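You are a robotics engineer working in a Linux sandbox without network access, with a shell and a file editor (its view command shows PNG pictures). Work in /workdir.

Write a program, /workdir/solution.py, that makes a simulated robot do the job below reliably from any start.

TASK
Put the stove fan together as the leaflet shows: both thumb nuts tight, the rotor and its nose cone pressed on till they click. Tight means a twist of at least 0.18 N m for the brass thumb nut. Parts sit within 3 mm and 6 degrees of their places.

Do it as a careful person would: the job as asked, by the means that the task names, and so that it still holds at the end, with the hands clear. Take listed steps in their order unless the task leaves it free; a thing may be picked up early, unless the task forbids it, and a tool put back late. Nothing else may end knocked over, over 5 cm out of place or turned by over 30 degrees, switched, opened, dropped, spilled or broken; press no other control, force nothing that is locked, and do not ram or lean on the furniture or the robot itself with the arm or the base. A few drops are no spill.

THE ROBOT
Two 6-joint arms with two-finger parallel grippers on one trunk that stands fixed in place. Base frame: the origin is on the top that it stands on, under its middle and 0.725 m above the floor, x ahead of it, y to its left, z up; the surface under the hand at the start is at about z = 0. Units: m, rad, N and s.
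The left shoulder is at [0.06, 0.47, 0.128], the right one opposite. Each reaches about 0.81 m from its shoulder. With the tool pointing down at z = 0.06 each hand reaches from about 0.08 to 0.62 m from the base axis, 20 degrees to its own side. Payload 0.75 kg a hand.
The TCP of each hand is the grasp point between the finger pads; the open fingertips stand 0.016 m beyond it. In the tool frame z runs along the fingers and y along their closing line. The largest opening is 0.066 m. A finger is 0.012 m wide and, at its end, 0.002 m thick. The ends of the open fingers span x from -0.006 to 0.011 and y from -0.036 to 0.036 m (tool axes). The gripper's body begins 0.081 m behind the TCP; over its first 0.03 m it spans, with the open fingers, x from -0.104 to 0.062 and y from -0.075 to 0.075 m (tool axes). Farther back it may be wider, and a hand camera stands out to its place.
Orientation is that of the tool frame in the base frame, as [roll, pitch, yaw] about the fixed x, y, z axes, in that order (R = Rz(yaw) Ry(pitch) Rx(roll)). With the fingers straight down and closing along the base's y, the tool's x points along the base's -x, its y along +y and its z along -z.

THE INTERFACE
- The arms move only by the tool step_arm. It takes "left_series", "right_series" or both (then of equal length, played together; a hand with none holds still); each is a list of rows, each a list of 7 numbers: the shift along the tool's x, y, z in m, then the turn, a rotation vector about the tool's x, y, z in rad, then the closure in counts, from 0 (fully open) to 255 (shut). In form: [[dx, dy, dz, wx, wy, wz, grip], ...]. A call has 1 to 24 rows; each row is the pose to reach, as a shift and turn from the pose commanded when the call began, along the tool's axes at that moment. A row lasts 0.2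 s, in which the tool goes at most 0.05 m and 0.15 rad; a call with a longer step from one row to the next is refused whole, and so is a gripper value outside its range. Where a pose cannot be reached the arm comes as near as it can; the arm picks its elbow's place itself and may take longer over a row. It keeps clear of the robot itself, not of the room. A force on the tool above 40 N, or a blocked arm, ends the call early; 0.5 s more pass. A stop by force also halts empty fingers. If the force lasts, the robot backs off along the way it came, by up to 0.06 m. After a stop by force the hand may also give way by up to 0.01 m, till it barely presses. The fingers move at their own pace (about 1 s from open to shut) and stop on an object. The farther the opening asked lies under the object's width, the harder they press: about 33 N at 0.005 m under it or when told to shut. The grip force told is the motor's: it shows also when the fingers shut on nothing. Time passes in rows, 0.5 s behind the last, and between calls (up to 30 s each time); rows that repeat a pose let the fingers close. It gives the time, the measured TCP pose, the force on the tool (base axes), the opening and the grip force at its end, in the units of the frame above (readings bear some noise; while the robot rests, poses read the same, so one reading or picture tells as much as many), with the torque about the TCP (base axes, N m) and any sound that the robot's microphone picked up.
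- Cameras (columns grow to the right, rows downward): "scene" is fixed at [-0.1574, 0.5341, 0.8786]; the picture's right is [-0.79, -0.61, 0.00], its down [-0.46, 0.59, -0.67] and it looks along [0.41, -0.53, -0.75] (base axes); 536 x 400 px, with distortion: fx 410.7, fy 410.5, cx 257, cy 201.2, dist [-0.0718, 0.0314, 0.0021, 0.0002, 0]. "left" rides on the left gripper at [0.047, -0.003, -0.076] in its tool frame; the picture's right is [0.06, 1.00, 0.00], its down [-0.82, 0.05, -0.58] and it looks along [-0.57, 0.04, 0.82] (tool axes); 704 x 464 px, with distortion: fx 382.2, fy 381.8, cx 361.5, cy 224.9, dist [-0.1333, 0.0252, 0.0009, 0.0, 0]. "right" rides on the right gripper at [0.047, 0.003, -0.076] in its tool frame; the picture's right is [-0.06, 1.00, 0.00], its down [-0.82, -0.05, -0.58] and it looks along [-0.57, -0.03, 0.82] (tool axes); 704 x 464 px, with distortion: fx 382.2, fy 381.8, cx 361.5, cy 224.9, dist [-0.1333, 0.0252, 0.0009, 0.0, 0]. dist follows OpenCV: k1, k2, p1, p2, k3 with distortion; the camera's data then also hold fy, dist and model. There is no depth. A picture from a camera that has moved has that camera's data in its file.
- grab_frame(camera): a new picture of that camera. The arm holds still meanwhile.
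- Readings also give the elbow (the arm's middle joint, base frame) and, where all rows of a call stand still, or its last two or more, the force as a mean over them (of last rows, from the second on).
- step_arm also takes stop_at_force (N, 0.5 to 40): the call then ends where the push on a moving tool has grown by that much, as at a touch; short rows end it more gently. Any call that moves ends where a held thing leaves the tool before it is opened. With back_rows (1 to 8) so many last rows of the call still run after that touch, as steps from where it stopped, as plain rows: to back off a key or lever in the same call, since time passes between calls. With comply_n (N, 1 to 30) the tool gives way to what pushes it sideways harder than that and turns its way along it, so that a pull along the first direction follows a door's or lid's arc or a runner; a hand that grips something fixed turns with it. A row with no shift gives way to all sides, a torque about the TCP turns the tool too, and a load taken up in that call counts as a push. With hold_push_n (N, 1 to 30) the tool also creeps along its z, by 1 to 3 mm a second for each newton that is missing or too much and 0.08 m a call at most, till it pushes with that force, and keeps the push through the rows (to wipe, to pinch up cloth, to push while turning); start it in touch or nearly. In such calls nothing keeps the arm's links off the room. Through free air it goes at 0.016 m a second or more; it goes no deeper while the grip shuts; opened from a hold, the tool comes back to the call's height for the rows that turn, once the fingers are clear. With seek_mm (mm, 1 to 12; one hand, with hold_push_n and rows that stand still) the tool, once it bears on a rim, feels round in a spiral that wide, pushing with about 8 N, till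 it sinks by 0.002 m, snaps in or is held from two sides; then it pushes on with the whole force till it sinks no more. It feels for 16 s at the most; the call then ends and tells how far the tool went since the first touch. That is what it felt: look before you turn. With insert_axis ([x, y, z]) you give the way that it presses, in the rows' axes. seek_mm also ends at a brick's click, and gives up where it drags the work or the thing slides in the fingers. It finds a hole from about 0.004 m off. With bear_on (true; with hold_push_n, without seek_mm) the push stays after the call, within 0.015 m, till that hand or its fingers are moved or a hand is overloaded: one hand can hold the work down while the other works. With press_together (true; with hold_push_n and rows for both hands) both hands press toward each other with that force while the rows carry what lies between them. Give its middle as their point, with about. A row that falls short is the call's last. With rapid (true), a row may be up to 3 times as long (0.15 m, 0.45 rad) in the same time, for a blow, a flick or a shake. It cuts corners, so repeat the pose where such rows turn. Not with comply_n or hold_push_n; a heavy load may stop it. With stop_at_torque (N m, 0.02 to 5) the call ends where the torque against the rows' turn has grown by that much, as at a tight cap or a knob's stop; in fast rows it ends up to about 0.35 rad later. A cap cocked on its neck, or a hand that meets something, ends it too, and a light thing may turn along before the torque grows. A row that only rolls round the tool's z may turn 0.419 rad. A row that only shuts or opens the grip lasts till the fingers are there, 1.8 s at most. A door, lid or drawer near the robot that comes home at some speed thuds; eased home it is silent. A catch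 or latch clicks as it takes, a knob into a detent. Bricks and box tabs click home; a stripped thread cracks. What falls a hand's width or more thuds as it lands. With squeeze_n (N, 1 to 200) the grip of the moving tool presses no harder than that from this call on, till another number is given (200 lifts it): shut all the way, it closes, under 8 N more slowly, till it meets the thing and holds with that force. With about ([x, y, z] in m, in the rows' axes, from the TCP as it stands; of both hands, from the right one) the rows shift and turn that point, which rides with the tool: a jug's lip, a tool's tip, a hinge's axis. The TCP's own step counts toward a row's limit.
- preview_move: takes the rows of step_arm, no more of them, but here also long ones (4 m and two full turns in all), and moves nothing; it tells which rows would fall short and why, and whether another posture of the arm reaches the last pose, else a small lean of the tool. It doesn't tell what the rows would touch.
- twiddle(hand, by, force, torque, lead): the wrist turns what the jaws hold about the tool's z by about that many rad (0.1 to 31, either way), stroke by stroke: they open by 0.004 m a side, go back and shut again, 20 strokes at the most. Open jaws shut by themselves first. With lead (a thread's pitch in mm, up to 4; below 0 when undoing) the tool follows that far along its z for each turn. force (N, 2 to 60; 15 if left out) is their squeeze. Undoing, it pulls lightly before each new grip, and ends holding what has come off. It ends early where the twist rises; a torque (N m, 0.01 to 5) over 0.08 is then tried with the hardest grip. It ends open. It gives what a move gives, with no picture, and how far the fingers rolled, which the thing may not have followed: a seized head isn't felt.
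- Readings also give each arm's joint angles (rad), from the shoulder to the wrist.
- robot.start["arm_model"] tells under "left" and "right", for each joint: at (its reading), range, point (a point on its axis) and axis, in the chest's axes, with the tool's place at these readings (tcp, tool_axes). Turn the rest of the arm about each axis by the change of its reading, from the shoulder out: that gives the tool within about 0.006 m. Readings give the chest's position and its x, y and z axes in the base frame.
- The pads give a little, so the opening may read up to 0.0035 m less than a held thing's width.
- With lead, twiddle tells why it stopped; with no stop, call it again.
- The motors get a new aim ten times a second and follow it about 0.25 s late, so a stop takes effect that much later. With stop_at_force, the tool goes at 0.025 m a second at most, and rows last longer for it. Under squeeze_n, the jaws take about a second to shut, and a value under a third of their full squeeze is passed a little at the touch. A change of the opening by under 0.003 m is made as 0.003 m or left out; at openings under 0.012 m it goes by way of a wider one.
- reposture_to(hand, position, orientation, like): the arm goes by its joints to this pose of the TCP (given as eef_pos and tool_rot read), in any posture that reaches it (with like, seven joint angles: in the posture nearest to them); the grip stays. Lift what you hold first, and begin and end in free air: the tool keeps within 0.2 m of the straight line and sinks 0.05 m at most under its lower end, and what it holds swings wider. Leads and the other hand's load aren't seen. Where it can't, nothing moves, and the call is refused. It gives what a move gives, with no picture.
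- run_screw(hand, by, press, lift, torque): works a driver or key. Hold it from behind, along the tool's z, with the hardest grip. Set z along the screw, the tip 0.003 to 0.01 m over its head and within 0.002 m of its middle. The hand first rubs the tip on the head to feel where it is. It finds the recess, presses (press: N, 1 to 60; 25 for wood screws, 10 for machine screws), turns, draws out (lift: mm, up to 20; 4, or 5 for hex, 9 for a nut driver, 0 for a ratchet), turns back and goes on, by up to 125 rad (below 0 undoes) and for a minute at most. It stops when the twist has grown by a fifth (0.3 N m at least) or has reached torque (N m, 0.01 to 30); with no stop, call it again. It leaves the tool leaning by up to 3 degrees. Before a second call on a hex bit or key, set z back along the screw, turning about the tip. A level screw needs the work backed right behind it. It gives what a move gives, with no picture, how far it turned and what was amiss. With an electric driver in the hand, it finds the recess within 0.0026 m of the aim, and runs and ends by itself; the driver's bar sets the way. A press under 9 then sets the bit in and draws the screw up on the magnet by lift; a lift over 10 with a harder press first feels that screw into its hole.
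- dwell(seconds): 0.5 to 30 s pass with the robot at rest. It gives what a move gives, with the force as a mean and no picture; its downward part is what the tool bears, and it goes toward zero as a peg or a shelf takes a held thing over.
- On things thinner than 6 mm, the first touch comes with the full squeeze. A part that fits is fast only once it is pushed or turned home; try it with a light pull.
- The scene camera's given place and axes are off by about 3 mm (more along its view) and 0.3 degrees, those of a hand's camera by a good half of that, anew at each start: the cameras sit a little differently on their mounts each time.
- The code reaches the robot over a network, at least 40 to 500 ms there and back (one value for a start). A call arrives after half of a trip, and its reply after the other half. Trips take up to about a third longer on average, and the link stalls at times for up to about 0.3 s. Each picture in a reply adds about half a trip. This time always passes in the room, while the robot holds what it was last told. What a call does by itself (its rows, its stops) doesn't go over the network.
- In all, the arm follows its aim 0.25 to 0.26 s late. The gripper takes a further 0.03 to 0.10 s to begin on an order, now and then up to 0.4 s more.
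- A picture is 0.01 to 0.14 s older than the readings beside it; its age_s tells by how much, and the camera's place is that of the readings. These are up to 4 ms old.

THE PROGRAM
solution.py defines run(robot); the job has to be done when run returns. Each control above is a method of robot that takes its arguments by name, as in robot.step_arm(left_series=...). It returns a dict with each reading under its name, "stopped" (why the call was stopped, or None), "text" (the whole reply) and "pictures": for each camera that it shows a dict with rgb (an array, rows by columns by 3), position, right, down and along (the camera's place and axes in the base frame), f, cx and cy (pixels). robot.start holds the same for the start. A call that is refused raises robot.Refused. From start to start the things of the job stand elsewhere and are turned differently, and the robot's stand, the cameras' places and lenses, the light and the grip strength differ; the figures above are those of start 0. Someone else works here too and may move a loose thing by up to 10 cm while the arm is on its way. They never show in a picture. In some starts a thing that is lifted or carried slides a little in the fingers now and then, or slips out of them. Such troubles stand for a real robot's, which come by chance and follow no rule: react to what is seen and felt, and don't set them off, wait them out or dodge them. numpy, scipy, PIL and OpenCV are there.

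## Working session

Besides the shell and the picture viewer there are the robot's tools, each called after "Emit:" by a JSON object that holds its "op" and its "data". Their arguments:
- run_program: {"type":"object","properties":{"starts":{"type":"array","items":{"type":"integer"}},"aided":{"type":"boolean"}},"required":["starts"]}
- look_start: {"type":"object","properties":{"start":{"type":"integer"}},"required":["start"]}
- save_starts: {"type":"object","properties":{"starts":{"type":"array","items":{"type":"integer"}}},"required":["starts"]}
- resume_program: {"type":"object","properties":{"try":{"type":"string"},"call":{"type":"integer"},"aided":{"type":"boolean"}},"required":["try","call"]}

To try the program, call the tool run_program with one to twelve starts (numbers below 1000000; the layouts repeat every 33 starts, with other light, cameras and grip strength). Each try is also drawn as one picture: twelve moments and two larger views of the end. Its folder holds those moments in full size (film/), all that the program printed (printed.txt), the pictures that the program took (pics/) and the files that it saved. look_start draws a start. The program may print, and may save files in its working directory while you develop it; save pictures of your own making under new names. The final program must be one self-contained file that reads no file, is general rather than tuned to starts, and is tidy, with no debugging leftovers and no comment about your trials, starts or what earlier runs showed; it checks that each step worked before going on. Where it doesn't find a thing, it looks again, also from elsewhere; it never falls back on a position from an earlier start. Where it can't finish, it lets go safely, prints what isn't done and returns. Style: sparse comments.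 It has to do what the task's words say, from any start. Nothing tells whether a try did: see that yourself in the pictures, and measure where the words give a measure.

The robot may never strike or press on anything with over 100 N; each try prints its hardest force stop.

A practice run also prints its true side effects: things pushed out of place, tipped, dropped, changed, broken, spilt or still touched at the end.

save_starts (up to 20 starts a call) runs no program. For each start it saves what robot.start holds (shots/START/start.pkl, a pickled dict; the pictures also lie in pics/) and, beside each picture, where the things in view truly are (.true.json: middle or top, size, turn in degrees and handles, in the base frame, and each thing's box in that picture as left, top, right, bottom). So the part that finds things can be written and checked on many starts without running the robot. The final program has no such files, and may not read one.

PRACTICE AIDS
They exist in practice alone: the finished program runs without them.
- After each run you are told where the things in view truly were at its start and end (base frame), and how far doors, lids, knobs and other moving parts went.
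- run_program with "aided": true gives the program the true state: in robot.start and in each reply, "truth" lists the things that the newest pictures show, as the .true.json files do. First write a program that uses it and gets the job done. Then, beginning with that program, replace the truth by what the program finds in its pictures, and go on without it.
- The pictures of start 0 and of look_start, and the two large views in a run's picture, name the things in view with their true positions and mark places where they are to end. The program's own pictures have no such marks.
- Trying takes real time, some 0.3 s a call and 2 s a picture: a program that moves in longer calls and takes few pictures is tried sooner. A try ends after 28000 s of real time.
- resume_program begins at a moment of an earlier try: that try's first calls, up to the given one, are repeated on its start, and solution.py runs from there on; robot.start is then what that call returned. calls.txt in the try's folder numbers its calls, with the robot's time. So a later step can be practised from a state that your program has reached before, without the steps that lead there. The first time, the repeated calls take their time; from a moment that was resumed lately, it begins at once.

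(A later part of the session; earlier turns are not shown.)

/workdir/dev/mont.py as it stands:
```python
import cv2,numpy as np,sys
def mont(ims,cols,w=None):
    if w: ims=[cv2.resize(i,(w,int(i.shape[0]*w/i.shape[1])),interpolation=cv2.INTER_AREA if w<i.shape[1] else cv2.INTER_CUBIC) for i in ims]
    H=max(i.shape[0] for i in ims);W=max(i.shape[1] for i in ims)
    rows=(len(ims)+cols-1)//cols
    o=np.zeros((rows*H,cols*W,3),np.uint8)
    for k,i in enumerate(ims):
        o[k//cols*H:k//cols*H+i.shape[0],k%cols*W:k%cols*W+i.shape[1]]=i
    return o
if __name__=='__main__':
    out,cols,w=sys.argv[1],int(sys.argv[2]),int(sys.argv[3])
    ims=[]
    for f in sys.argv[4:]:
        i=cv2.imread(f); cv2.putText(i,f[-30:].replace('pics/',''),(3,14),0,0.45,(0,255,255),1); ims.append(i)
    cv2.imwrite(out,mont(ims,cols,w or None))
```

```bash
cd /workdir/src; head -c 29000 g_fan.py
```

```text
# ---------------------------------------------------------------- the job

STUD = 0.036
FAN = Shape([box(-60, 60, -43, 43, 0, 8), box(-35, 35, -24, 24, 0, 110), box(-81, 81, -42, 24, 100, 180)], step=500)
# kind: height of its seat on the stand, height at which it must find its way in, turns that fit,
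# height at which it hovers, height below which it is in
SEATS = {'tile': (0.108, 0.110, np.arange(4) * PI / 2, 0.119, 0.1091),
         'sink': (0.112, 0.174, (0, PI), 0.182, 0.171),
         'motor': (0.1325, 0.1375, (0,), 0.151, 0.1345),
         'strap': (0.1455, 0.174, (0, PI), 0.182, 0.171),
         'spacer': (0.1499, 0.174, np.arange(12) * PI / 6, 0.182, 0.171),
         'nut': (0.1639, 0.174, np.arange(12) * PI / 6, 0.182, 0.172)}
TIGHT = 0.32  # at the wrist's motor, whose own friction takes about 0.05 N m of it
AXLES = {'rotor': 0.0144, 'cone': 0.0074}  # length of the pin that each goes on
SPIRAL = np.array([(0, 0), (0, 0), (0, -1), (1, 0), (-1, 0), (0, 1), (1.2, -1.2), (-1.2, -1.2), (1.2, 1.2), (-1.2, 1.2)]) * MM
UNSURE = np.array([1, 1, 1.5, 40, 40, 20]) * 1e-3  # of a part that has just been let go
ROCKING = np.array([1, 2, 1, 20, 3, 10]) * 1e-3  # of the fan between the hands
PATIENCE = 7
LEAD = 0.001 / (2 * PI)  # of the studs' thread, per rad
STROKE = 2.8
SLACK = 0.0013  # left under a nut that is run down
FLATS = PI / 4  # of a thumb nut


class Job(Hands):
    site = lost = None
    tangled = False

    def in_the_way(self, site):
        """The loose things that the fan would cover or screen if it stood at the site."""
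        self.stand.present = False
        near = [t for t in self.things if t.kind in GRASPS and norm(t.T[:2, 3] - site[:2, 3]) < 0.22]
        found = [t for t in near if FAN.distance(apply(inv(site) @ t.T, t.shape.P)).min() < 0.015
                 or not self.options(t, extra=[(FAN, site)])]
        self.stand.present = True
        return found

    def place_stand(self):
        """Stands the stand where both arms reach it, with the dial toward the right arm."""
        stand = self.stand
        site = min((shift(x, -0.005) for x in (0.19, 0.18, 0.2, 0.21)), key=lambda T: len(self.in_the_way(T)))
        DBG('site', site[:2, 3], [t.kind for t in self.in_the_way(site)])
        for thing in self.in_the_way(site):
            self.shift_aside(thing, lambda T: FAN.distance(apply(inv(site) @ T, thing.shape.P)).min() > 0.04
                             and self.options(thing, T, extra=[(FAN, site)]))

        def ways(T):
            return [(cost + second, arm, hold) for cost, arm, hold in self.options(stand, T)
                    for second in [self.access(arm, stand, site, hold)[0]] if second]
        self.shift_aside(stand, ways)
        _, arm, hold = min(ways(stand.T), key=lambda w: w[0])
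        self.pick(arm, stand, hold)
        self.set_down(arm, site)
        self.site = site

    def sited(self):
        return self.site is not None and (self.fan[1:] or norm(untwist(inv(self.site) @ self.stand.T) / ON_TABLE * [1, 1, 0, 0, 0, 1]) < 0.7)

    def inspect(self, arm, seat, hold):
        """Looks at the fan with the empty hand, from where that hand will work."""
        self.take_over(arm)
        arm.set_fingers(OPEN)
        self.belief.shake(self.fan, np.array([1, 1, 0, 0, 0, 10]) * 1e-3)
        tool = seat @ inv(hold)
        for offset in (shift(0.0, -0.03 * -arm.side, 0), np.eye(4)):
            T = offset @ tool
            T[2, 3] = 0.225
            self.travel(arm, arm.reach(T))
            self.confirm(arm, self.stand)

    def seat(self, kind, x, a, z=None):
        """Where a part belongs, by the part that guides it."""
        guide = self.all('sink')[0] if kind == 'motor' else self.stand
        T = upright(guide.T)
        T = pose(about(2, yaw(T) + PI * (abs(wrap(yaw(T) - yaw(self.stand.T))) > 2)), T[:3, 3]) @ shift(x) @ turn(2, a)
        T[2, 3] = SEATS[kind][0] if z is None else z
        return T

    def ways_to_fit(self, thing, x, T=None):
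        """Awkwardness, arm, pose in the hand and turn on the fan for each way to carry a part straight to its seat."""
        ways = []
        for cost, arm, hold in self.options(thing, T, [self.right] if thing.kind == 'nut' else None)[:8]:
            for a in SEATS[thing.kind][2]:
                tool = self.seat(thing.kind, x, a) @ inv(hold)
                across = abs(tool[:3, 1] @ self.stand.T[:3, 1]) > 0.9
                q = arm.reach(shift(z=SEATS[thing.kind][3] - SEATS[thing.kind][0] + 0.025) @ tool)
                if q is not None and q[2] > 0.5 and abs(q[5]) < 2.85 and across != (thing.kind in ('motor', 'strap')):
                    ways.append((cost + 0.3 * abs(q[5] + (thing.kind == 'nut')) + 0.5 * (tool[0, 0] > 0.7), arm, hold, a))
        return sorted(ways, key=lambda w: w[0])

    def bring(self, kind, x=0.0):
        """Picks a part up and lets it hover over its seat. Returns the arm and the part's turn on the fan."""
        thing = min(self.loose(kind), key=lambda t: (self.ways_to_fit(t, x) or [[99]])[0][0])
        self.shift_aside(thing, lambda T: self.ways_to_fit(thing, x, T))
        _, arm, hold, a = self.ways_to_fit(thing, x)[0]
        self.inspect(arm, self.seat(kind, x, a), hold)
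        self.pick(arm, thing, hold)
        thing.place, thing.facing = x, a
        self.hoist(arm)
        self.travel(arm, arm.reach(self.seat(kind, x, a, max(SEATS[kind][3] + 0.022, 0.2)) @ inv(arm.hold)))
        self.check_hold(arm)
        self.attend(arm, kind, self.seat(kind, x, a) @ inv(arm.hold))
        return arm, a

    def attend(self, arm, kind, tool):
        """Has the other hand watch while this one works on a part, down to this pose of the tool."""
        q = arm.joints(tool)
        rolled = [np.where(WRIST, roll, q) for roll in np.linspace(-STROKE, STROKE, 12) if kind == 'nut']
        self.post_witness(arm, self.seat(kind, 0, 0)[:3, 3] + ((SEATS[kind][3] - SEATS[kind][0]) / 2 + 0.01) * UP, [arm.q, q] + rolled)

    def lead_in(self, arm, x, a):
        """Lowers the held part into the mouth of its seat, trying places round about till it goes in."""
        kind = arm.held.kind
        _, mouth, _, hover, inside = SEATS[kind]
        snug, drifts = kind in ('tile', 'motor'), [np.zeros(2)]
        for aside in np.vstack([(0, 0), SPIRAL]) * (0.5 if snug else 1.0):
            aside = aside - np.sum(drifts, 0) / (len(drifts) - 0.5)
            arm.line(arm.tool(arm.hover(self.seat(kind, x, a, mouth) @ inv(arm.hold), arm.hold[:3, 3], hover - mouth)))
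            self.cross_check(arm)
            arm.settle(shift(*aside) @ self.seat(kind, x, a, mouth) @ inv(arm.hold), arm.hold[:3, 3], 0.0003 if snug else 0.0006, 0.012)
            DBG('aimed', self, arm, self.seat(kind, x, a, mouth))
            arm.lower(inside - 0.005, arm.hold[:3, 3], 5)
            self.belief.shake(self.fan, np.array([1, 1, 0, 0, 0, 10]) * 1e-3)
            self.cross_check(arm)
            off = untwist(inv(self.seat(kind, x, a, inside)) @ arm.tool() @ arm.hold)
            DBG('in', kind, off)
            if off[2] < 0 and (kind != 'tile' or norm(off[:2]) < 0.001 - off[2]):
                return
            drifts.append(np.clip(off[:2] - aside, -0.0012, 0.0012))
        raise Failed(f'the {kind} does not go in')

    def mount(self, thing, T, sigma=PLAY):
        thing.T, thing.present, thing.mounted = T, True, True
        self.belief.tie(thing, self.stand, sigma)

    def fitted(self, kind, x):
        return next((t for t in self.all(kind) if t.mounted and t.place == x), None)

    def fit_part(self, kind, x):
        rest, mouth = SEATS[kind][:2]
        arm, a = self.bring(kind, x)
        thing = arm.held
        self.lead_in(arm, x, a)
        if mouth - rest > 0.01:
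            arm.line(self.seat(kind, x, a, rest + 0.005) @ inv(arm.hold), 0.004)
            if arm.lower(rest - 0.004, arm.hold[:3, 3], 6) > 0.008:
                raise Failed(f'the {kind} does not go all the way down')
        DBG('seated', kind, untwist(inv(self.seat(kind, x, a)) @ arm.tool() @ arm.hold))
        self.release(arm, GRASPS[kind][4], 0.222 - arm.tool()[2, 3])
        self.mount(thing, self.seat(kind, x, a), UNSURE)
        self.watch([self.other(arm), arm], thing)
        if not self.accept(thing) and not self.search_fan(thing):
            raise Failed(f'the {kind} does not sit right')

    def accept(self, part):
        """Counts a part as fitted if it has been seen to sit right. Returns whether it does."""
        seat = self.seat(part.kind, part.place, part.facing)
        off = untwist(inv(seat) @ part.T)
        DBG('result', part.kind, off)
        part.mounted = False
        if norm(off[:2]) < {'tile': 0.0012, 'motor': 0.0016}.get(part.kind, 0.0025) and off[2] < 0.0025 and norm(off[3:]) < 0.08:
            self.mount(part, seat @ shift(*off[:2] / 2))
        return part.mounted

    def search_fan(self, part):
        """Looks closely for a part where it was last seen and in its seat. Returns whether it is fitted."""
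        places = [part.T] + ([self.seat(part.kind, part.place, part.facing)] if part.kind in SEATS else [])
        self.forget(part)
        part.T = places[-1]
        views = self.close_views(part)
        for view in views:
            view.arm.recall(view, self.belief)
            self.sight_fan(view)
        before, tries = self.belief.save(), []
        for part.T in places:
            self.belief.tie(part, self.stand, 2.5 * UNSURE)
            tries.append((self.review(views, part), self.belief.save()))
            self.belief.restore(before)
        for arm in self.arms:
            arm.read(arm.reply)
        score, best = max(tries, key=lambda t: t[0])
        DBG('on the fan', part.kind, [round(t[0], 2) for t in tries])
        if score > 0.5:
            self.belief.restore(best)
            part.present = True
            part.mounted = part.kind in ('nut', *AXLES) or self.accept(part)
        return part.mounted

    def seek(self):
        self.survey()
        if self.lost and self.lost.place is not None and self.lost.kind in self.missing():
            self.search_fan(self.lost)
        if self.missing():
            raise Failed(f'the {self.missing()[0]} is nowhere to be seen')

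    def watch(self, arms, *parts):
        """Finds the fan again after it may have been dragged a little. The last arm has to see the parts, too."""
        self.belief.shake(self.fan, np.array([2, 2, 0, 0, 0, 30]) * 1e-3)
        for arm in arms[:-1]:
            self.look(arm, self.stand, *parts)
        self.confirm(arms[-1], self.stand, *parts)

    def take_nut(self, nut):
        """Grips a nut on its stud by two flats, with the wrist wound back for a stroke."""
        arm, hold = self.right, next(self.holds(nut))
        facings = [turn(2, k * FLATS) @ inv(hold) for k in range(8)]
        facing = min(((q[5], k) for k, F in enumerate(facings) for q in [arm.reach(upright(nut.T) @ F)]
                      if q is not None and q[5] > -STROKE - 0.05))[1]

        def goal():
            return upright(nut.T) @ facings[facing]

        if norm((arm.tool() @ hold - nut.T)[:3, 3]) > 0.02:
            arm.set_fingers(OPEN)
            self.travel(arm, self.above(arm, goal(), 0.045))
            self.watch([arm], nut)
            self.attend(arm, 'nut', goal())
            arm.set_fingers(0.042)
            arm.line(arm.tool(arm.hover(goal(), PADS, 0.007)))
        else:
            arm.roll(arm.reach(goal())[5] - arm.q[5])
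        self.watch(self.arms, nut)
        arm.descend(goal(), 0.007, 0.0008, 3)
        DBG('regrip', untwist(inv(goal()) @ arm.tool()), nut.T[2, 3] - SEATS['nut'][0], self.stand.T[:2, 3], yaw(self.stand.T))
        arm.set_fingers(0)
        if abs(arm.width - GRASPS['nut'][1] + 0.001) > 0.004:
            raise Failed('the nut is not between the fingers')

    def let_nut_go(self, nut, turned):
        """Opens and lifts the fingers a little, and notes where the nut's flats now are. Returns the way it has left."""
        arm, hold = self.right, next(self.holds(nut))
        nut.T = pose(about(2, yaw(arm.tool() @ hold)), nut.T[:3, 3] - LEAD * turned * UP)
        self.belief.loosen(nut.rows, np.array([0.1, 0.1, 0.3, 1, 1, 0]) * 1e-3)
        arm.relax()
        arm.set_fingers(0.042)
        arm.line(arm.tool(arm.hover(nut.T @ inv(hold), PADS, 0.007)))
        self.watch([self.left])
        return nut.T[2, 3] - SEATS['nut'][0]

    def run_down(self, x):
        """Starts a nut on its stud and turns it down to just over its spacer, so that the sink stays level."""
        arm, nut = self.right, self.fitted('nut', x)
        if nut:
            self.take_nut(nut)
        else:
            self.lead_in(arm, x, self.bring('nut', x)[1])
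            nut, arm.held, arm.load = arm.held, None, 0.0
            self.mount(nut, self.seat('nut', x, 0, (arm.tool() @ arm.hold)[2, 3]), PLAY * [1, 1, 7, 5, 5, 0.1])
        for _ in range(14):
            start = arm.q[5]
            arm.send([arm.pressing(-1.0 * UP)] * 2)
            snug = arm.roll(np.clip((nut.T[2, 3] - SEATS['nut'][0] - SLACK) / LEAD, 0.1, STROKE - start), 0.3, stop_at_torque=0.12)
            DBG('stroke', arm.q[5] - start, snug, np.array(arm.reply[arm.name + '_ft_torque']), arm.width)
            if self.let_nut_go(nut, arm.q[5] - start) < SLACK + (0.001 if snug else 0.0004):
                nut.run_down = True
                return self.hoist(arm, 0.045)
            self.take_nut(nut)
        raise Failed('a thumb nut does not run down')

    def wring(self, torque, push):
        """Turns the gripped nut in small steps, holding the fan down by it. Returns whether it bears the torque."""
        arm, heading, borne = self.right, yaw(self.stand.T), [0, 0]
        arm.send([arm.pressing(-push * UP)] * 3)
        width = arm.width
        while arm.q[5] < STROKE - 0.3:
            arm.roll(0.025 if len(borne) < 4 or borne[-1] >= torque else np.interp(borne[-1], [0.1, 0.15, 0.3], [0.3, 0.15, 0.06]), 0.06)
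            borne.append(arm.reply['right_ft_torque'][2])
            DBG('wring', arm.q[5], borne[-1], GAINS[5] * (arm.command[5] - arm.q[5]), arm.reply[arm.name + '_force'][2] / 1e3, arm.width)
            if min(borne[-2:]) >= torque:
                return True
            if abs(arm.width - width) > 0.0005:  # the nut prises the jaws apart
                return np.mean(borne[-3:]) > 0.8 * torque
            if borne[-1] > 0.2 and len(borne) % 2:
                self.watch([self.left])
                if abs(yaw(self.stand.T) - heading) > 0.06:
                    break
        return False

    def tighten(self, x, torque):
        arm, nut = self.right, self.fitted('nut', x)
        for push in (18, 18, 20, 23, 26, 26, 26):
            self.take_nut(nut)
            start = arm.q[5]
            tight = self.wring(torque, push)
            left = self.let_nut_go(nut, arm.q[5] - start)
            DBG('tight', tight, left, self.stand.T[:2, 3], yaw(self.stand.T))
            if tight and left < 0.002:
                nut.twist = torque
                return self.hoist(arm, 0.045)
        raise Failed('a thumb nut does not come tight')

    def axle(self, kind):
        """Where the rotor or the cone belongs."""
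        T = pose(self.stand.T[:3, :3] @ about(0, PI / 2), apply(self.all('motor')[0].T, np.array([0, -0.0266, 0.014])))
        if kind == 'cone':
            T[:3, 3] = apply(self.all('rotor')[0].T, 0.0246 * UP)
        return T

    def level_tool(self, kind, hold, gap, aside=(0, 0)):
        """The tool's pose, camera aslant, with the part on its axle and this gap to its place."""
        x = inv(hold)[:3, 0]
        return self.axle(kind) @ shift(*aside, gap) @ turn(2, 0.8 - np.arctan2(x[1], x[0])) @ inv(hold)

    def behind(self, gap):
        """The left hand's pose with its fingertips this far from the back of the sink."""
        return upright(self.stand.T) @ shift(0, 0.02 + FINGERTIP + gap, 0.14) @ turn(0, PI / 2) @ turn(2, -PI / 2)

    def gap(self, kind):
        """How far the part in the right hand is from its place."""
        off = (inv(self.axle(kind)) @ self.right.tool() @ self.right.hold)[:3, 3]
        DBG('gap', kind, off)
        return off[2]

    def clicked(self):
        return self.left.clicked or self.right.clicked

    def within(self, kind, gap):
        """Whether the part has clicked or come this near to its place."""
        return self.clicked() or -0.005 < self.gap(kind) < gap

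    def follow_fan(self, sigma):
        self.belief.shake(self.fan, sigma)
        for arm in self.arms:
            self.look(arm, self.stand)

    def both(self, commands, rows):
        """Moves both arms at once. Returns the larger of their forces."""
        series = {}
        for arm, command in zip(self.arms, commands):
            series.update(arm.series(list(np.linspace(arm.command, command, rows + 1)[1:]) + [command] * 3))
        reply = self.left.robot.step_arm(**series)
        for arm, command in zip(self.arms, commands):
            arm.finish(reply, command, may_stop=True)
        if reply['stopped']:
            raise Failed(f"the press was stopped: {reply['stopped']}")
        return max(norm(reply.get(arm.name + '_mean force', reply[arm.name + '_force'])) for arm in self.arms)

    def offer(self, kind, aside):
        """Holds the part before its axle while the left hand rocks the fan into it. Returns the left hand's pose at the upright fan."""
        arm, depth = self.right, AXLES[kind]
        for gap in (0.006, 0.002):
            arm.line(self.level_tool(kind, arm.hold, depth + gap, aside), 0.2 * gap + 0.001)
            self.look(arm, self.stand)
        arm.settle(self.level_tool(kind, arm.hold, depth + 0.0015, aside), arm.hold[:3, 3], 0.0005, 0.02, -0.0005, True)
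        short, backing = self.gap(kind) - depth, self.behind(0)
        for reach in (0.003, 0.0055, 0.008):
            self.left.line(backing @ shift(z=short + reach), 0.0015)
            self.follow_fan(ROCKING)
            DBG('rock', reach, np.array(self.left.reply['left_force']) / 1e3)
            if self.within(kind, depth - 0.0033) or self.left.reply['left_force'] @ backing[:3, 2] < -8:
                break
        return backing

    def push_home(self, kind):
        """Tries places round about till the part goes onto its axle, and presses it home."""
        for aside in SPIRAL:
            backing = self.offer(kind, aside)
            for gap in (AXLES[kind] - 0.001, 0.0045, 0.003):
                if self.within(kind, gap):
                    self.squeeze(backing)
                    self.follow_fan(ROCKING)
                    backing = self.behind(0)
                    DBG('clicked', self.clicked(), self.gap(kind))
                    if self.clicked():
                        return
            if self.within(kind, 0.0025):
                return
            self.left.line(backing @ shift(z=-0.003), 0.002)
            self.right.line(self.level_tool(kind, self.right.hold, AXLES[kind] + 0.008), 0.002)
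            self.let_fan_rest()
            self.follow_fan(ROCKING * [1, 1, 0, 0, 0, 1])
            self.left.line(self.behind(0.003), 0.002)
        raise Failed(f'the {kind} does not go on')

    def let_fan_rest(self):
        self.belief.shake(self.fan, ROCKING)
        self.belief.level(self.stand)

    def squeeze(self, backing):
        """Presses with the right hand against the left, harder and harder, till it clicks."""
        left, right = self.arms
        start = right.tool() @ shift(z=(inv(backing) @ left.tool())[2, 3] + 0.001)
        goals = left.joints(backing), right.joints(start)
        self.both([arm.aim(q, np.sign(q - arm.q)) for arm, q in zip(self.arms, goals)], 6)
        along = start[:3, 2]
        for force in np.arange(2.0, 36, 2):
            if self.clicked():
                break
            ahead = right.joints(start @ shift(z=(inv(start) @ right.tool())[2, 3]))
            felt = self.both([left.pressing(-force * along, q=goals[0]), right.pressing(force * along, q=ahead)], 2)
            DBG('squeeze', int(force), np.array(left.reply['left_mean force']) / 1e3, np.array(left.reply['right_mean force']) / 1e3, untwist(inv(start) @ right.tool()), (left.tool() - backing)[:3, 3], right.width)
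            if felt > 33.5:
                break
        self.both([arm.aim(arm.q, 0) for arm in self.arms], 6)

    def press_on(self, kind):
        arm, part, depth = self.right, self.loose(kind)[0], AXLES[kind]
        self.shift_aside(part, lambda T: self.options(part, T, [arm]))
        hold = self.options(part, arms=[arm])[0][2]
        self.take_over(arm)
        self.travel(arm, arm.reach(self.level_tool(kind, hold, depth + 0.045)))
        self.watch([arm], *[t for t in self.fan if t.kind == 'rotor'])
        arm.line(self.level_tool(kind, hold, depth + 0.012))
        self.confirm(arm, self.stand)
        arm.line(self.level_tool(kind, hold, depth + 0.045))
        self.pick(arm, part, hold)
        self.hoist(arm)
        self.travel(arm, arm.reach(self.level_tool(kind, arm.hold, depth + 0.045)))
        self.check_hold(arm)
        self.travel(self.left, self.left.reach(self.behind(0.06)))
        for gap in (0.025, 0.008, 0.003):
            self.confirm(self.left, self.stand)
            self.left.line(self.behind(gap), 0.2 * gap + 0.001)
        self.look(arm, self.stand)
        arm.line(self.level_tool(kind, arm.hold, depth + 0.02), 0.005)
        self.look(arm, self.stand)
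        self.left.clicked = self.right.clicked = False
        try:
            self.push_home(kind)
        finally:
            if arm.held and self.within(kind, 0.0025):
                self.leave_on_axle(part)
        self.watch([arm], part)
        DBG('pressed', (inv(self.axle(kind)) @ part.T)[:3, 3])

    def leave_on_axle(self, part):
        arm, axle = self.right, self.axle(part.kind)
        held = inv(axle) @ arm.tool() @ arm.hold
        self.mount(part, axle @ shift(z=0 if self.clicked() else held[2, 3]) @ turn(2, yaw(held)),
                   np.array([0.5, 0.5, 1.5, 10, 10, 100 * (part.kind == 'rotor')]) * 1e-3)
        arm.held, arm.load, part.place, part.clicked = None, 0.0, 0, self.clicked()
        arm.set_fingers(0.045)
        for hand in self.arms[::-1]:
            hand.line(hand.tool() @ shift(z=-0.045))
        arm.set_fingers(OPEN)
        self.let_fan_rest()

    def get_clear(self):
        for arm in self.arms[::-1]:
            self.withdraw(arm)
        if self.stand:
            self.belief.level(self.stand)
        self.tangled = False

    def steps(self):
        """What is still to do, in order: the step's name, its method and the method's arguments."""
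        if self.tangled:
            yield 'getting the hands clear', self.get_clear
        for kind in self.missing():
            yield f'finding the {kind}', self.seek
        for arm in self.arms:
            if arm.held:
                yield f'putting the {arm.held.kind} back', self.put_back, arm
        for thing in self.things:
            if thing.kind in FALLEN:
                yield f'standing the {thing.kind.split()[0]} up', self.stand_up, thing
        if not self.sited():
            yield 'setting up the stand', self.place_stand
        for kind, x in (('tile', 0), ('sink', 0), ('motor', 0), ('strap', 0), ('spacer', STUD), ('spacer', -STUD)):
            if not self.fitted(kind, x):
                yield f'fitting the {kind}', self.fit_part, kind, x
        for x in (STUD, -STUD):
            if not getattr(self.fitted('nut', x), 'run_down', False):
                yield 'running a thumb nut down', self.run_down, x
        for x, torque in ((-STUD, 0.15), (STUD, TIGHT), (-STUD, TIGHT)):
            if getattr(self.fitted('nut', x), 'twist', 0) < torque:
                yield 'tightening a thumb nut', self.tighten, x, torque
        for kind in AXLES:
            if not self.fitted(kind, 0):
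                yield f'pressing the {kind} on', self.press_on, kind

    def work(self):
        """Does the steps, taking up again what went wrong, till all is done or one step has been tried too often."""
        tries = Counter()
        for name, method, *arguments in iter(lambda: next(self.steps(), None), None):
            tries[name] += 1
            if tries[name] > PATIENCE * (5 if self.tangled else 1):
                return
            DBG('step', self, name)
            try:
                method(*arguments)
            except Exception as trouble:
                print(f'Trouble while {name}: {trouble}')
                DBG('trouble', trouble)
                self.tangled, self.whim = True, min(self.whim + 0.1, 0.5)
                if isinstance(trouble, Lost):
                    self.lost = trouble.thing
                    self.forget(self.lost)

    def leave(self):
        """Sets down whatever is still held and takes both hands away."""
        for arm in self.arms[::-1]:
            for move in (self.withdraw, self.put_back, self.park):
                try:
                    if arm.held or move != self.put_back:
                        move(arm)
                except Exception as trouble:
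                    print(f'Trouble while taking the {arm.name} hand away: {trouble}')


def run(robot):
    job = Job(robot)
    job.work()
    job.leave()
    job.tangled = False
    left = list(dict.fromkeys(name for name, *_ in job.steps()))
    left += [f'pressing the {part.kind} till it clicks' for part in job.things if part.kind in AXLES and part.mounted and not part.clicked]
    print('Not done: ' + ', '.join(left) if left else 'The stove fan is put together.')
```

```bash
cd /workdir/src; tail -c +29001 g_fan.py
```

```text
(no output)
```

Emit:
{"op": "run_program", "data": {"starts": [1,7,8,11]}}

```text
start 1: the program ran to its end; ended at 1964 s after 1228 calls; force stops 0; side effects: none; picture: runs/031_start1/film.png
truly, at the start (base frame, m): stove fan stand middle [0.174, 0.022, 0.087], turned 133.0 degrees; thermoelectric tile middle [0.263, 0.341, 0.016], turned -90.0 degrees; finned heat sink middle [0.148, 0.18, 0.028], turned 177.0 degrees; fan motor middle [0.301, 0.242, 0.014], turned -120.0 degrees; motor strap middle [0.37, 0.31, 0.009], turned 12.0 degrees; steel spacer middle [0.408, -0.021, 0.007], turned -61.0 degrees; steel spacer middle [0.252, -0.191, 0.007], turned 150.0 degrees; brass thumb nut middle [0.39, 0.064, 0.008], turned 14.0 degrees; brass thumb nut middle [0.121, -0.237, 0.008], turned -26.0 degrees; three-vaned rotor middle [0.505, -0.251, 0.016], turned -14.0 degrees; nose cone middle [0.15, -0.096, 0.01], turned -118.0 degrees; leaflet middle [0.562, 0.2, 0.118], turned -91.0 degrees; tile rest middle [0.263, 0.341, 0.007], turned -90.0 degrees
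truly, at the end (base frame, m): stove fan stand middle [0.175, -0.006, 0.087], turned -3.0 degrees; thermoelectric tile middle [0.175, -0.007, 0.11], turned -93.0 degrees; finned heat sink middle [0.175, -0.007, 0.14], turned 176.0 degrees; fan motor middle [0.174, -0.02, 0.147], turned -4.0 degrees; motor strap middle [0.175, -0.006, 0.155], turned -4.0 degrees; steel spacer middle [0.14, -0.005, 0.157], turned -73.0 degrees; steel spacer middle [0.211, -0.009, 0.157], turned 86.0 degrees; brass thumb nut middle [0.139, -0.004, 0.172], turned 79.0 degrees; brass thumb nut middle [0.211, -0.009, 0.172], turned -65.0 degrees; three-vaned rotor middle [0.164, -0.049, 0.137], turned 177.0 degrees; fountain cover middle [0.245, -0.57, 0.013], turned -90.0 degrees; tile rest middle [0.262, 0.341, 0.007], turned -90.0 degrees; new fountain filter middle [0.06, -0.65, 0.014], turned -90.0 degrees; leaflet middle [0.389, -0.82, 0.096], turned -90.0 degrees; cat fountain basin middle [0.13, -0.82, 0.054], turned -90.0 degrees
Trouble while fitting the motor: the motor does not sit right
Trouble while fitting the motor: the right arm cannot reach its goal
END [] [('rotor', True), ('cone', True)]

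start 7: the program ran to its end; ended at 1640 s after 1038 calls; force stops 0; side effects: none; picture: runs/031_start7/film.png
truly, at the start (base frame, m): stove fan stand middle [0.17, 0.012, 0.087], turned 25.0 degrees; thermoelectric tile middle [0.273, 0.3, 0.016], turned -111.0 degrees; finned heat sink middle [0.229, 0.163, 0.028], turned -46.0 degrees; fan motor middle [0.403, 0.133, 0.014], turned -66.0 degrees; motor strap middle [0.335, 0.397, 0.009], turned 21.0 degrees; steel spacer middle [0.361, -0.063, 0.007], turned -145.0 degrees; steel spacer middle [0.491, -0.23, 0.007], turned -42.0 degrees; brass thumb nut middle [0.09, -0.216, 0.008], turned 55.0 degrees; brass thumb nut middle [0.366, 0.076, 0.008], turned -155.0 degrees; three-vaned rotor middle [0.318, -0.226, 0.016], turned -169.0 degrees; nose cone middle [0.342, -0.008, 0.01], turned 167.0 degrees; tile rest middle [0.273, 0.3, 0.007], turned -111.0 degrees; leaflet middle [0.576, 0.156, 0.118], turned -89.0 degrees
truly, at the end (base frame, m): stove fan stand middle [0.181, -0.011, 0.087], turned -6.0 degrees; thermoelectric tile middle [0.181, -0.012, 0.11], turned -96.0 degrees; finned heat sink middle [0.181, -0.012, 0.14], turned -6.0 degrees; fan motor middle [0.18, -0.025, 0.147], turned -6.0 degrees; motor strap middle [0.181, -0.012, 0.155], turned -6.0 degrees; steel spacer middle [0.145, -0.008, 0.157], turned -120.0 degrees; steel spacer middle [0.217, -0.015, 0.157], turned -74.0 degrees; brass thumb nut middle [0.217, -0.015, 0.172], turned 8.0 degrees; brass thumb nut middle [0.145, -0.008, 0.172], turned -76.0 degrees; three-vaned rotor middle [0.173, -0.055, 0.159], turned -6.0 degrees; fountain cover middle [0.245, -0.62, 0.013], turned -90.0 degrees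; tile rest middle [0.273, 0.3, 0.007], turned -111.0 degrees
END [] [('rotor', True), ('cone', True)]

start 8: the program ran to its end; ended at 1690 s after 1071 calls; force stops 0; side effects: none; picture: runs/031_start8/film.png
truly, at the start (base frame, m): stove fan stand middle [0.343, -0.068, 0.087], turned -155.0 degrees; thermoelectric tile middle [0.344, 0.257, 0.016], turned -122.0 degrees; finned heat sink middle [0.208, 0.144, 0.028], turned -140.0 degrees; fan motor middle [0.368, 0.146, 0.014], turned -95.0 degrees; motor strap middle [0.239, 0.399, 0.009], turned 41.0 degrees; steel spacer middle [0.27, 0.029, 0.007], turned 49.0 degrees; steel spacer middle [0.337, 0.059, 0.007], turned -51.0 degrees; brass thumb nut middle [0.329, 0.1, 0.008], turned -93.0 degrees; brass thumb nut middle [0.266, -0.202, 0.008], turned -126.0 degrees; three-vaned rotor middle [0.142, -0.04, 0.016], turned -84.0 degrees; nose cone middle [0.489, -0.072, 0.01], turned -64.0 degrees; tile rest middle [0.344, 0.257, 0.007], turned -122.0 degrees; leaflet middle [0.553, 0.191, 0.118], turned -90.0 degrees
truly, at the end (base frame, m): stove fan stand middle [0.162, -0.007, 0.087], turned -3.0 degrees; thermoelectric tile middle [0.163, -0.007, 0.11], turned -93.0 degrees; finned heat sink middle [0.162, -0.008, 0.14], turned -3.0 degrees; fan motor middle [0.161, -0.021, 0.147], turned -3.0 degrees; motor strap middle [0.162, -0.007, 0.155], turned -3.0 degrees; steel spacer middle [0.199, -0.008, 0.157], turned 108.0 degrees; steel spacer middle [0.127, -0.006, 0.157], turned 35.0 degrees; brass thumb nut middle [0.126, -0.005, 0.172], turned -15.0 degrees; brass thumb nut middle [0.198, -0.008, 0.172], turned 169.0 degrees; three-vaned rotor middle [0.156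, -0.051, 0.159], turned -3.0 degrees; nose cone middle [0.159, -0.07, 0.146], turned 174.0 degrees; fountain cover middle [0.245, -0.62, 0.013], turned -90.0 degrees; tile rest middle [0.344, 0.258, 0.007], turned -122.0 degrees
END [] [('rotor', True), ('cone', True)]

start 11: the program ran to its end; ended at 2041 s after 1261 calls; force stops 0; side effects: none; picture: runs/031_start11/film.png
truly, at the start (base frame, m): stove fan stand middle [0.25, -0.014, 0.087], turned 15.0 degrees; thermoelectric tile middle [0.183, 0.31, 0.016], turned -126.0 degrees; finned heat sink middle [0.144, 0.095, 0.028], turned 180.0 degrees; fan motor middle [0.369, 0.112, 0.014], turned -79.0 degrees; motor strap middle [0.36, 0.207, 0.009], turned -92.0 degrees; steel spacer middle [0.364, -0.066, 0.007], turned 126.0 degrees; steel spacer middle [0.206, -0.105, 0.007], turned -117.0 degrees; brass thumb nut middle [0.213, -0.178, 0.008], turned -140.0 degrees; brass thumb nut middle [0.284, 0.099, 0.008], turned 46.0 degrees; three-vaned rotor middle [0.392, -0.295, 0.016], turned -160.0 degrees; nose cone middle [0.246, -0.394, 0.01], turned -58.0 degrees; leaflet middle [0.565, 0.181, 0.118], turned -95.0 degrees; tile rest middle [0.183, 0.31, 0.007], turned -126.0 degrees
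truly, at the end (base frame, m): stove fan stand middle [0.185, -0.015, 0.087], turned -5.0 degrees; thermoelectric tile middle [0.186, -0.015, 0.11], turned -95.0 degrees; finned heat sink middle [0.185, -0.015, 0.14], turned 175.0 degrees; fan motor middle [0.184, -0.029, 0.147], turned -6.0 degrees; motor strap middle [0.185, -0.015, 0.155], turned 175.0 degrees; steel spacer middle [0.221, -0.018, 0.157], turned 179.0 degrees; steel spacer middle [0.15, -0.012, 0.157], turned 107.0 degrees; brass thumb nut middle [0.221, -0.018, 0.172], turned -144.0 degrees; brass thumb nut middle [0.15, -0.011, 0.172], turned 116.0 degrees; three-vaned rotor middle [0.177, -0.058, 0.159], turned -7.0 degrees; nose cone middle [0.178, -0.078, 0.146], turned 174.0 degrees; fountain cover middle [0.245, -0.62, 0.013], turned -90.0 degrees; tile rest middle [0.184, 0.311, 0.007], turned -126.0 degrees; new fountain filter middle [0.06, -0.7, 0.014], turned -90.0 degrees
Trouble while fitting the strap: the strap is not where it was
END [] [('rotor', True), ('cone', True)]
```

```bash
cd /workdir; for s in 1 7 8 11; do echo == $s; grep -e ^Trouble -e ^END -e '^   at' -e '=====' runs/031_start$s/log.txt | cut -c1-170; done
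```

```text
== 1
===== finding the stand call 0
===== setting up the stand call 62
===== fitting the tile call 116
===== fitting the sink call 170
===== fitting the motor call 225
Trouble while fitting the motor: the motor does not sit right
   at fit_part:1751 < work:2079 Failed
===== getting the hands clear call 317
===== fitting the motor call 322
Trouble while fitting the motor: the right arm cannot reach its goal
   at travel:1246 < bring:1698 < fit_part:1739 < work:2079 Failed
===== getting the hands clear call 344
===== putting the motor back call 346
===== fitting the motor call 364
===== fitting the strap call 414
===== fitting the spacer call 470
===== fitting the spacer call 524
===== running a thumb nut down call 576
===== running a thumb nut down call 719
===== tightening a thumb nut call 858
===== tightening a thumb nut call 957
===== tightening a thumb nut call 1040
===== pressing the rotor on call 1072
===== pressing the cone on call 1159
END [] [('rotor', True), ('cone', True)]
== 7
===== finding the stand call 0
===== setting up the stand call 62
===== fitting the tile call 87
===== fitting the sink call 143
===== fitting the motor call 193
===== fitting the strap call 248
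===== fitting the spacer call 299
===== fitting the spacer call 351
===== running a thumb nut down call 400
===== running a thumb nut down call 525
===== tightening a thumb nut call 652
===== tightening a thumb nut call 755
===== tightening a thumb nut call 845
===== pressing the rotor on call 876
===== pressing the cone on call 960
END [] [('rotor', True), ('cone', True)]
== 8
===== finding the stand call 0
===== setting up the stand call 62
===== fitting the tile call 143
===== fitting the sink call 199
===== fitting the motor call 252
===== fitting the strap call 320
===== fitting the spacer call 370
===== fitting the spacer call 424
===== running a thumb nut down call 478
===== running a thumb nut down call 597
===== tightening a thumb nut call 740
===== tightening a thumb nut call 807
===== tightening a thumb nut call 892
===== pressing the rotor on call 917
===== pressing the cone on call 991
END [] [('rotor', True), ('cone', True)]
== 11
===== finding the stand call 0
===== setting up the stand call 62
===== fitting the tile call 138
===== fitting the sink call 201
===== fitting the motor call 255
===== fitting the strap call 362
Trouble while fitting the strap: the strap is not where it was
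   at confirm:1284 < pick:1344 < bring:1695 < fit_part:1739 < work:2079 Lost
===== getting the hands clear call 379
===== finding the strap call 383
===== fitting the strap call 452
===== fitting the spacer call 502
===== fitting the spacer call 559
===== running a thumb nut down call 615
===== running a thumb nut down call 735
===== tightening a thumb nut call 891
===== tightening a thumb nut call 987
===== tightening a thumb nut call 1074
===== pressing the rotor on call 1113
===== pressing the cone on call 1185
END [] [('rotor', True), ('cone', True)]
```

View /workdir/runs/031_start1/film.png

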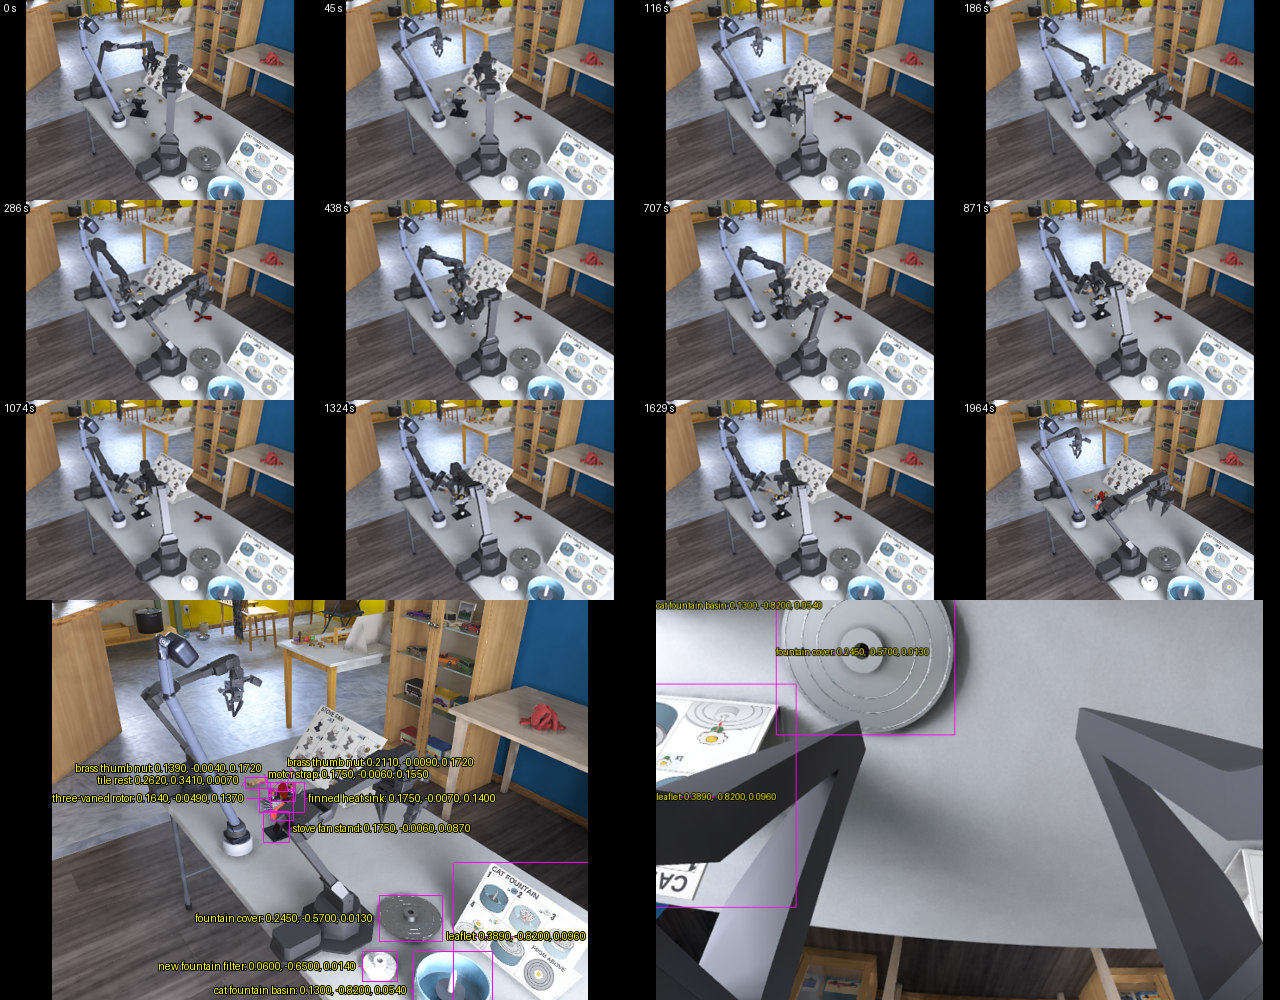

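```bash
cd /workdir; awk '/===== fitting the motor call 225/,/===== putting the motor back/' runs/031_start1/log.txt | grep -v -e settle | cut -c1-170 | head -120; tail -12 runs/031_start1/log.txt | cut -c1-200; tail -8 runs/031_start7/log.txt | cut -c1-200
```

```text
===== fitting the motor call 225
230 look left stand 0.72 sink 0.74 nut 0.86
233 look left stand 0.78 tile 0.83 sink 0.81 nut 0.85 spacer 0.89
238 look left motor 0.64 strap 0.79
240 look left motor 0.59 strap 0.75
   242 lower 6.0 0.0
   243 lower -0.9 -2.4
 244 grip motor 27.0 [ 1.2 -0.3 -0.9 -1.5  0.9  2.6]
245 hold motor 0.74 [-1.4  0.7  2.7 -2.4 22.7 -1.1] w 27.0
254 hold motor 0.65 [ -0.   -0.4   4.3  -4.2 -25.3   2.3] w 27.0
 254 witness 30.0 100.0 300.0 800.0 170.0
259 look right stand 0.71 tile 0.84 sink 0.72
261 hold motor 0.66 [-0.  -0.  -0.  -2.8 -0.8 -1.5] w 27.0
261 look left stand 0.78 tile 0.73 sink 0.82 nut 0.85 spacer 0.89
262 look right stand 0.72 tile 0.87 sink 0.71
262 cross 0.71 [-0.4 -1.2  4.1]
268 aimed [ -0.3   0.2  11.1 -20.   -7.4  -2.9]
   268 lower 19.1 0.0
   269 lower 8.5 0.9
   270 lower 8.0 17.1
271 hold motor 0.74 [-0.7 -0.3  2.7  1.5 20.5 -3.3] w 27.0
271 look left stand 0.78 tile 0.72 sink 0.78 nut 0.87 spacer 0.78
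272 look right stand 0.74 tile 0.83 sink 0.73
272 cross 0.73 [ 0.1 -0.9  2.6]
 272 in motor [  0.6  -0.3   2.5 -18.5  -5.4  -0.3]
274 hold motor 0.62 [-0.5  0.   1.8 -1.7 17.3 -0.2] w 27.0
274 look left stand 0.78 tile 0.75 sink 0.81 nut 0.86 spacer 0.88
275 look right stand 0.73 tile 0.87 sink 0.71
275 cross 0.65 [-0.1 -0.2  0.7]
287 aimed [ -0.6   0.6  19.3 -40.1 -12.4  -3.3]
   287 lower 27.3 0.0
   288 lower 17.6 5.3
   289 lower 8.9 1.5
   290 lower 7.2 9.9
   291 lower 6.2 9.7
   292 lower 6.2 19.2
293 hold motor 0.60 [  1.5  -0.1   1.2  -3.4 -65.3  -1.1] w 27.0
293 look left stand 0.79 sink 0.79 nut 0.95 spacer 0.81
294 look right stand 0.75 tile 0.82 sink 0.72
294 cross 0.57 [-0.2  0.4 -1.1]
 294 in motor [ 0.2 -0.9 -1.7 65.2 -1.7  0.9]
 294 seated motor [ 0.2 -0.9  0.3 65.2 -1.7  0.9]
300 look right stand 0.68 motor 0.56 tile 0.85 sink 0.73
301 look left stand 0.73 motor 0.72 sink 0.77 nut 0.85 spacer 0.89
 301 result motor [-0.1 -1.8 -0.6  4.8  4.6 13.6]
 317 on the fan motor [np.float64(0.52), np.float64(0.52)]
 317 result motor [  1.6  -1.2  -0.1  45.  -60.  -18.6]
Trouble while fitting the motor: the motor does not sit right
   at fit_part:1751 < work:2079 Failed
===== getting the hands clear call 317
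===== fitting the motor call 322
326 look right stand 0.71 tile 0.75 sink 0.71 motor 0.79 spacer 0.83
329 look right stand 0.72 sink 0.71 motor 0.78 nut 0.85 spacer 0.85
333 look right stand 0.69 motor 0.78 sink 0.70 nut 0.83 spacer 0.86
335 look right stand 0.74 motor 0.68 sink 0.76 nut 0.84 spacer 0.83
   337 lower 6.3 0.0
   338 lower -1.9 -4.0
   339 lower 5.7 0.0
   340 lower 0.6 0.4
 341 grip motor 27.0 [  1.9   2.4   0.7  58.9 -53.9   1.9]
342 hold motor 0.76 [  0.3  -0.2  -1.4   0.4 -96.7  -2.7] w 27.0
Trouble while fitting the motor: the right arm cannot reach its goal
   at travel:1246 < bring:1698 < fit_part:1739 < work:2079 Failed
===== getting the hands clear call 344
===== putting the motor back call 346
 1212 squeeze 2 [-0.1  9.5 -1.8] [-0.3 -5.5  0.7] [ 0.4  1.4 -0.2 -1.4 -0.4  3.6] [-0.8  1.4 -2.5] 20.4
 1213 squeeze 4 [ 0.6 11.6 -1.6] [-0.2 -8.3 -0.5] [ 0.4  1.5 -0.3 -1.2 -0.7  5. ] [-0.9  1.2 -2.5] 20.4
   [1214] heard: snap
 1214 squeeze 6 [ 0.3  9.7 -1.2] [-0.4 -4.7  0.4] [ 0.9  1.1  0.1 -0.2  0.6 -0.5] [-1.2  0.7 -2.3] 20.4
1216 look left stand 0.69 tile 0.65 sink 0.61 motor 0.79 strap 0.78 nut 0.79 nut 0.79 spacer 0.84
1217 hold cone 0.97 [ 0.2 -0.  -0.5  0.2  7.   0. ] w 20.2
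1217 look right stand 0.69 rotor 0.74 strap 0.68 nut 0.88 spacer 0.74
 1217 gap cone [0.6 0.1 2.6]
 1217 clicked True 2.6
1222 look right stand 0.74 cone 0.85 rotor 0.81 tile 0.75 sink 0.75 strap 0.71 nut 0.86 spacer 0.68
 1222 pressed [0.3 0.1 2.1]
END [] [('rotor', True), ('cone', True)]
1022 look left stand 0.47 tile 0.75 sink 0.63 motor 0.91 strap 0.79 nut 0.71 nut 0.80 spacer 0.75
1023 hold cone 0.95 [ 0.2  0.  -0.4 -0.2 -0.6  0.1] w 21.1
1023 look right stand 0.69 rotor 0.67 strap 0.70 nut 0.89 nut 0.54 spacer 0.71
 1023 gap cone [0.7 0.6 2.3]
 1023 clicked True 2.3
1028 look right stand 0.76 cone 0.81 rotor 0.81 tile 0.59 sink 0.76 strap 0.76 nut 0.83 spacer 0.63 spacer 0.81
 1028 pressed [0.3 0.  1.6]
END [] [('rotor', True), ('cone', True)]
```

```bash
cd /workdir/dev; cat dbg.py; python3 dbg.py 031_start1 300c,301c,329c,335c 2
```

```text
import sys,cv2,glob
sys.path.insert(0,'/workdir/dev')
from mont import mont
run=sorted(glob.glob('/workdir/runs/'+sys.argv[1]+'*'))[-1]; ims=[]
for a in sys.argv[2].split(','):
    crop=a.endswith('c'); n=int(a.rstrip('c')); im=cv2.imread(run+'/dbg/%04d.jpg'%n)
    if crop: im=im[400:928,284:1084].copy()
    cv2.putText(im,a,(5,30),0,1,(0,255,255),2); ims.append(im)
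cols=int(sys.argv[3]) if len(sys.argv)>3 else min(len(ims),2)
cv2.imwrite('/workdir/view/m1.png',mont(ims,cols,min(1500//cols,800)))[ WARN:0@0.008] global loadsave.cpp:275 findDecoder imread_('/workdir/runs/031_start11/dbg/0300.jpg'): can't open/read file: check file path/integrity
Traceback (most recent call last):
  File "/workdir/dev/dbg.py", line 7, in <module>
    if crop: im=im[400:928,284:1084].copy()
                ~~^^^^^^^^^^^^^^^^^^
TypeError: 'NoneType' object is not subscriptable
```

View /workdir/view/m1.png

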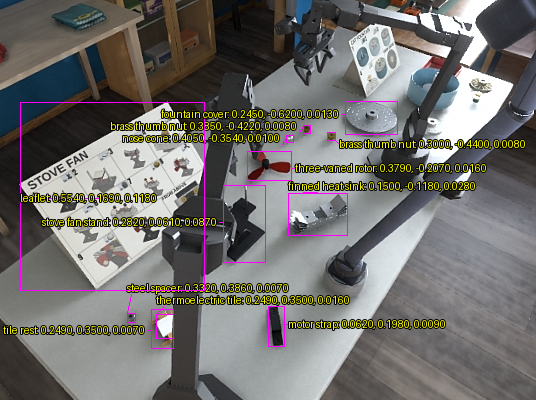

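```bash
cd /workdir/dev; sed -i "s|run=sorted(glob.glob('/workdir/runs/'+sys.argv\[1\]+'\*'))\[-1\]|run=sorted(glob.glob('/workdir/runs/'+sys.argv[1]+'*'))[0]|" dbg.py; python3 dbg.py 031_start1 300,301,329,271 2
```

```text
(no output)
```

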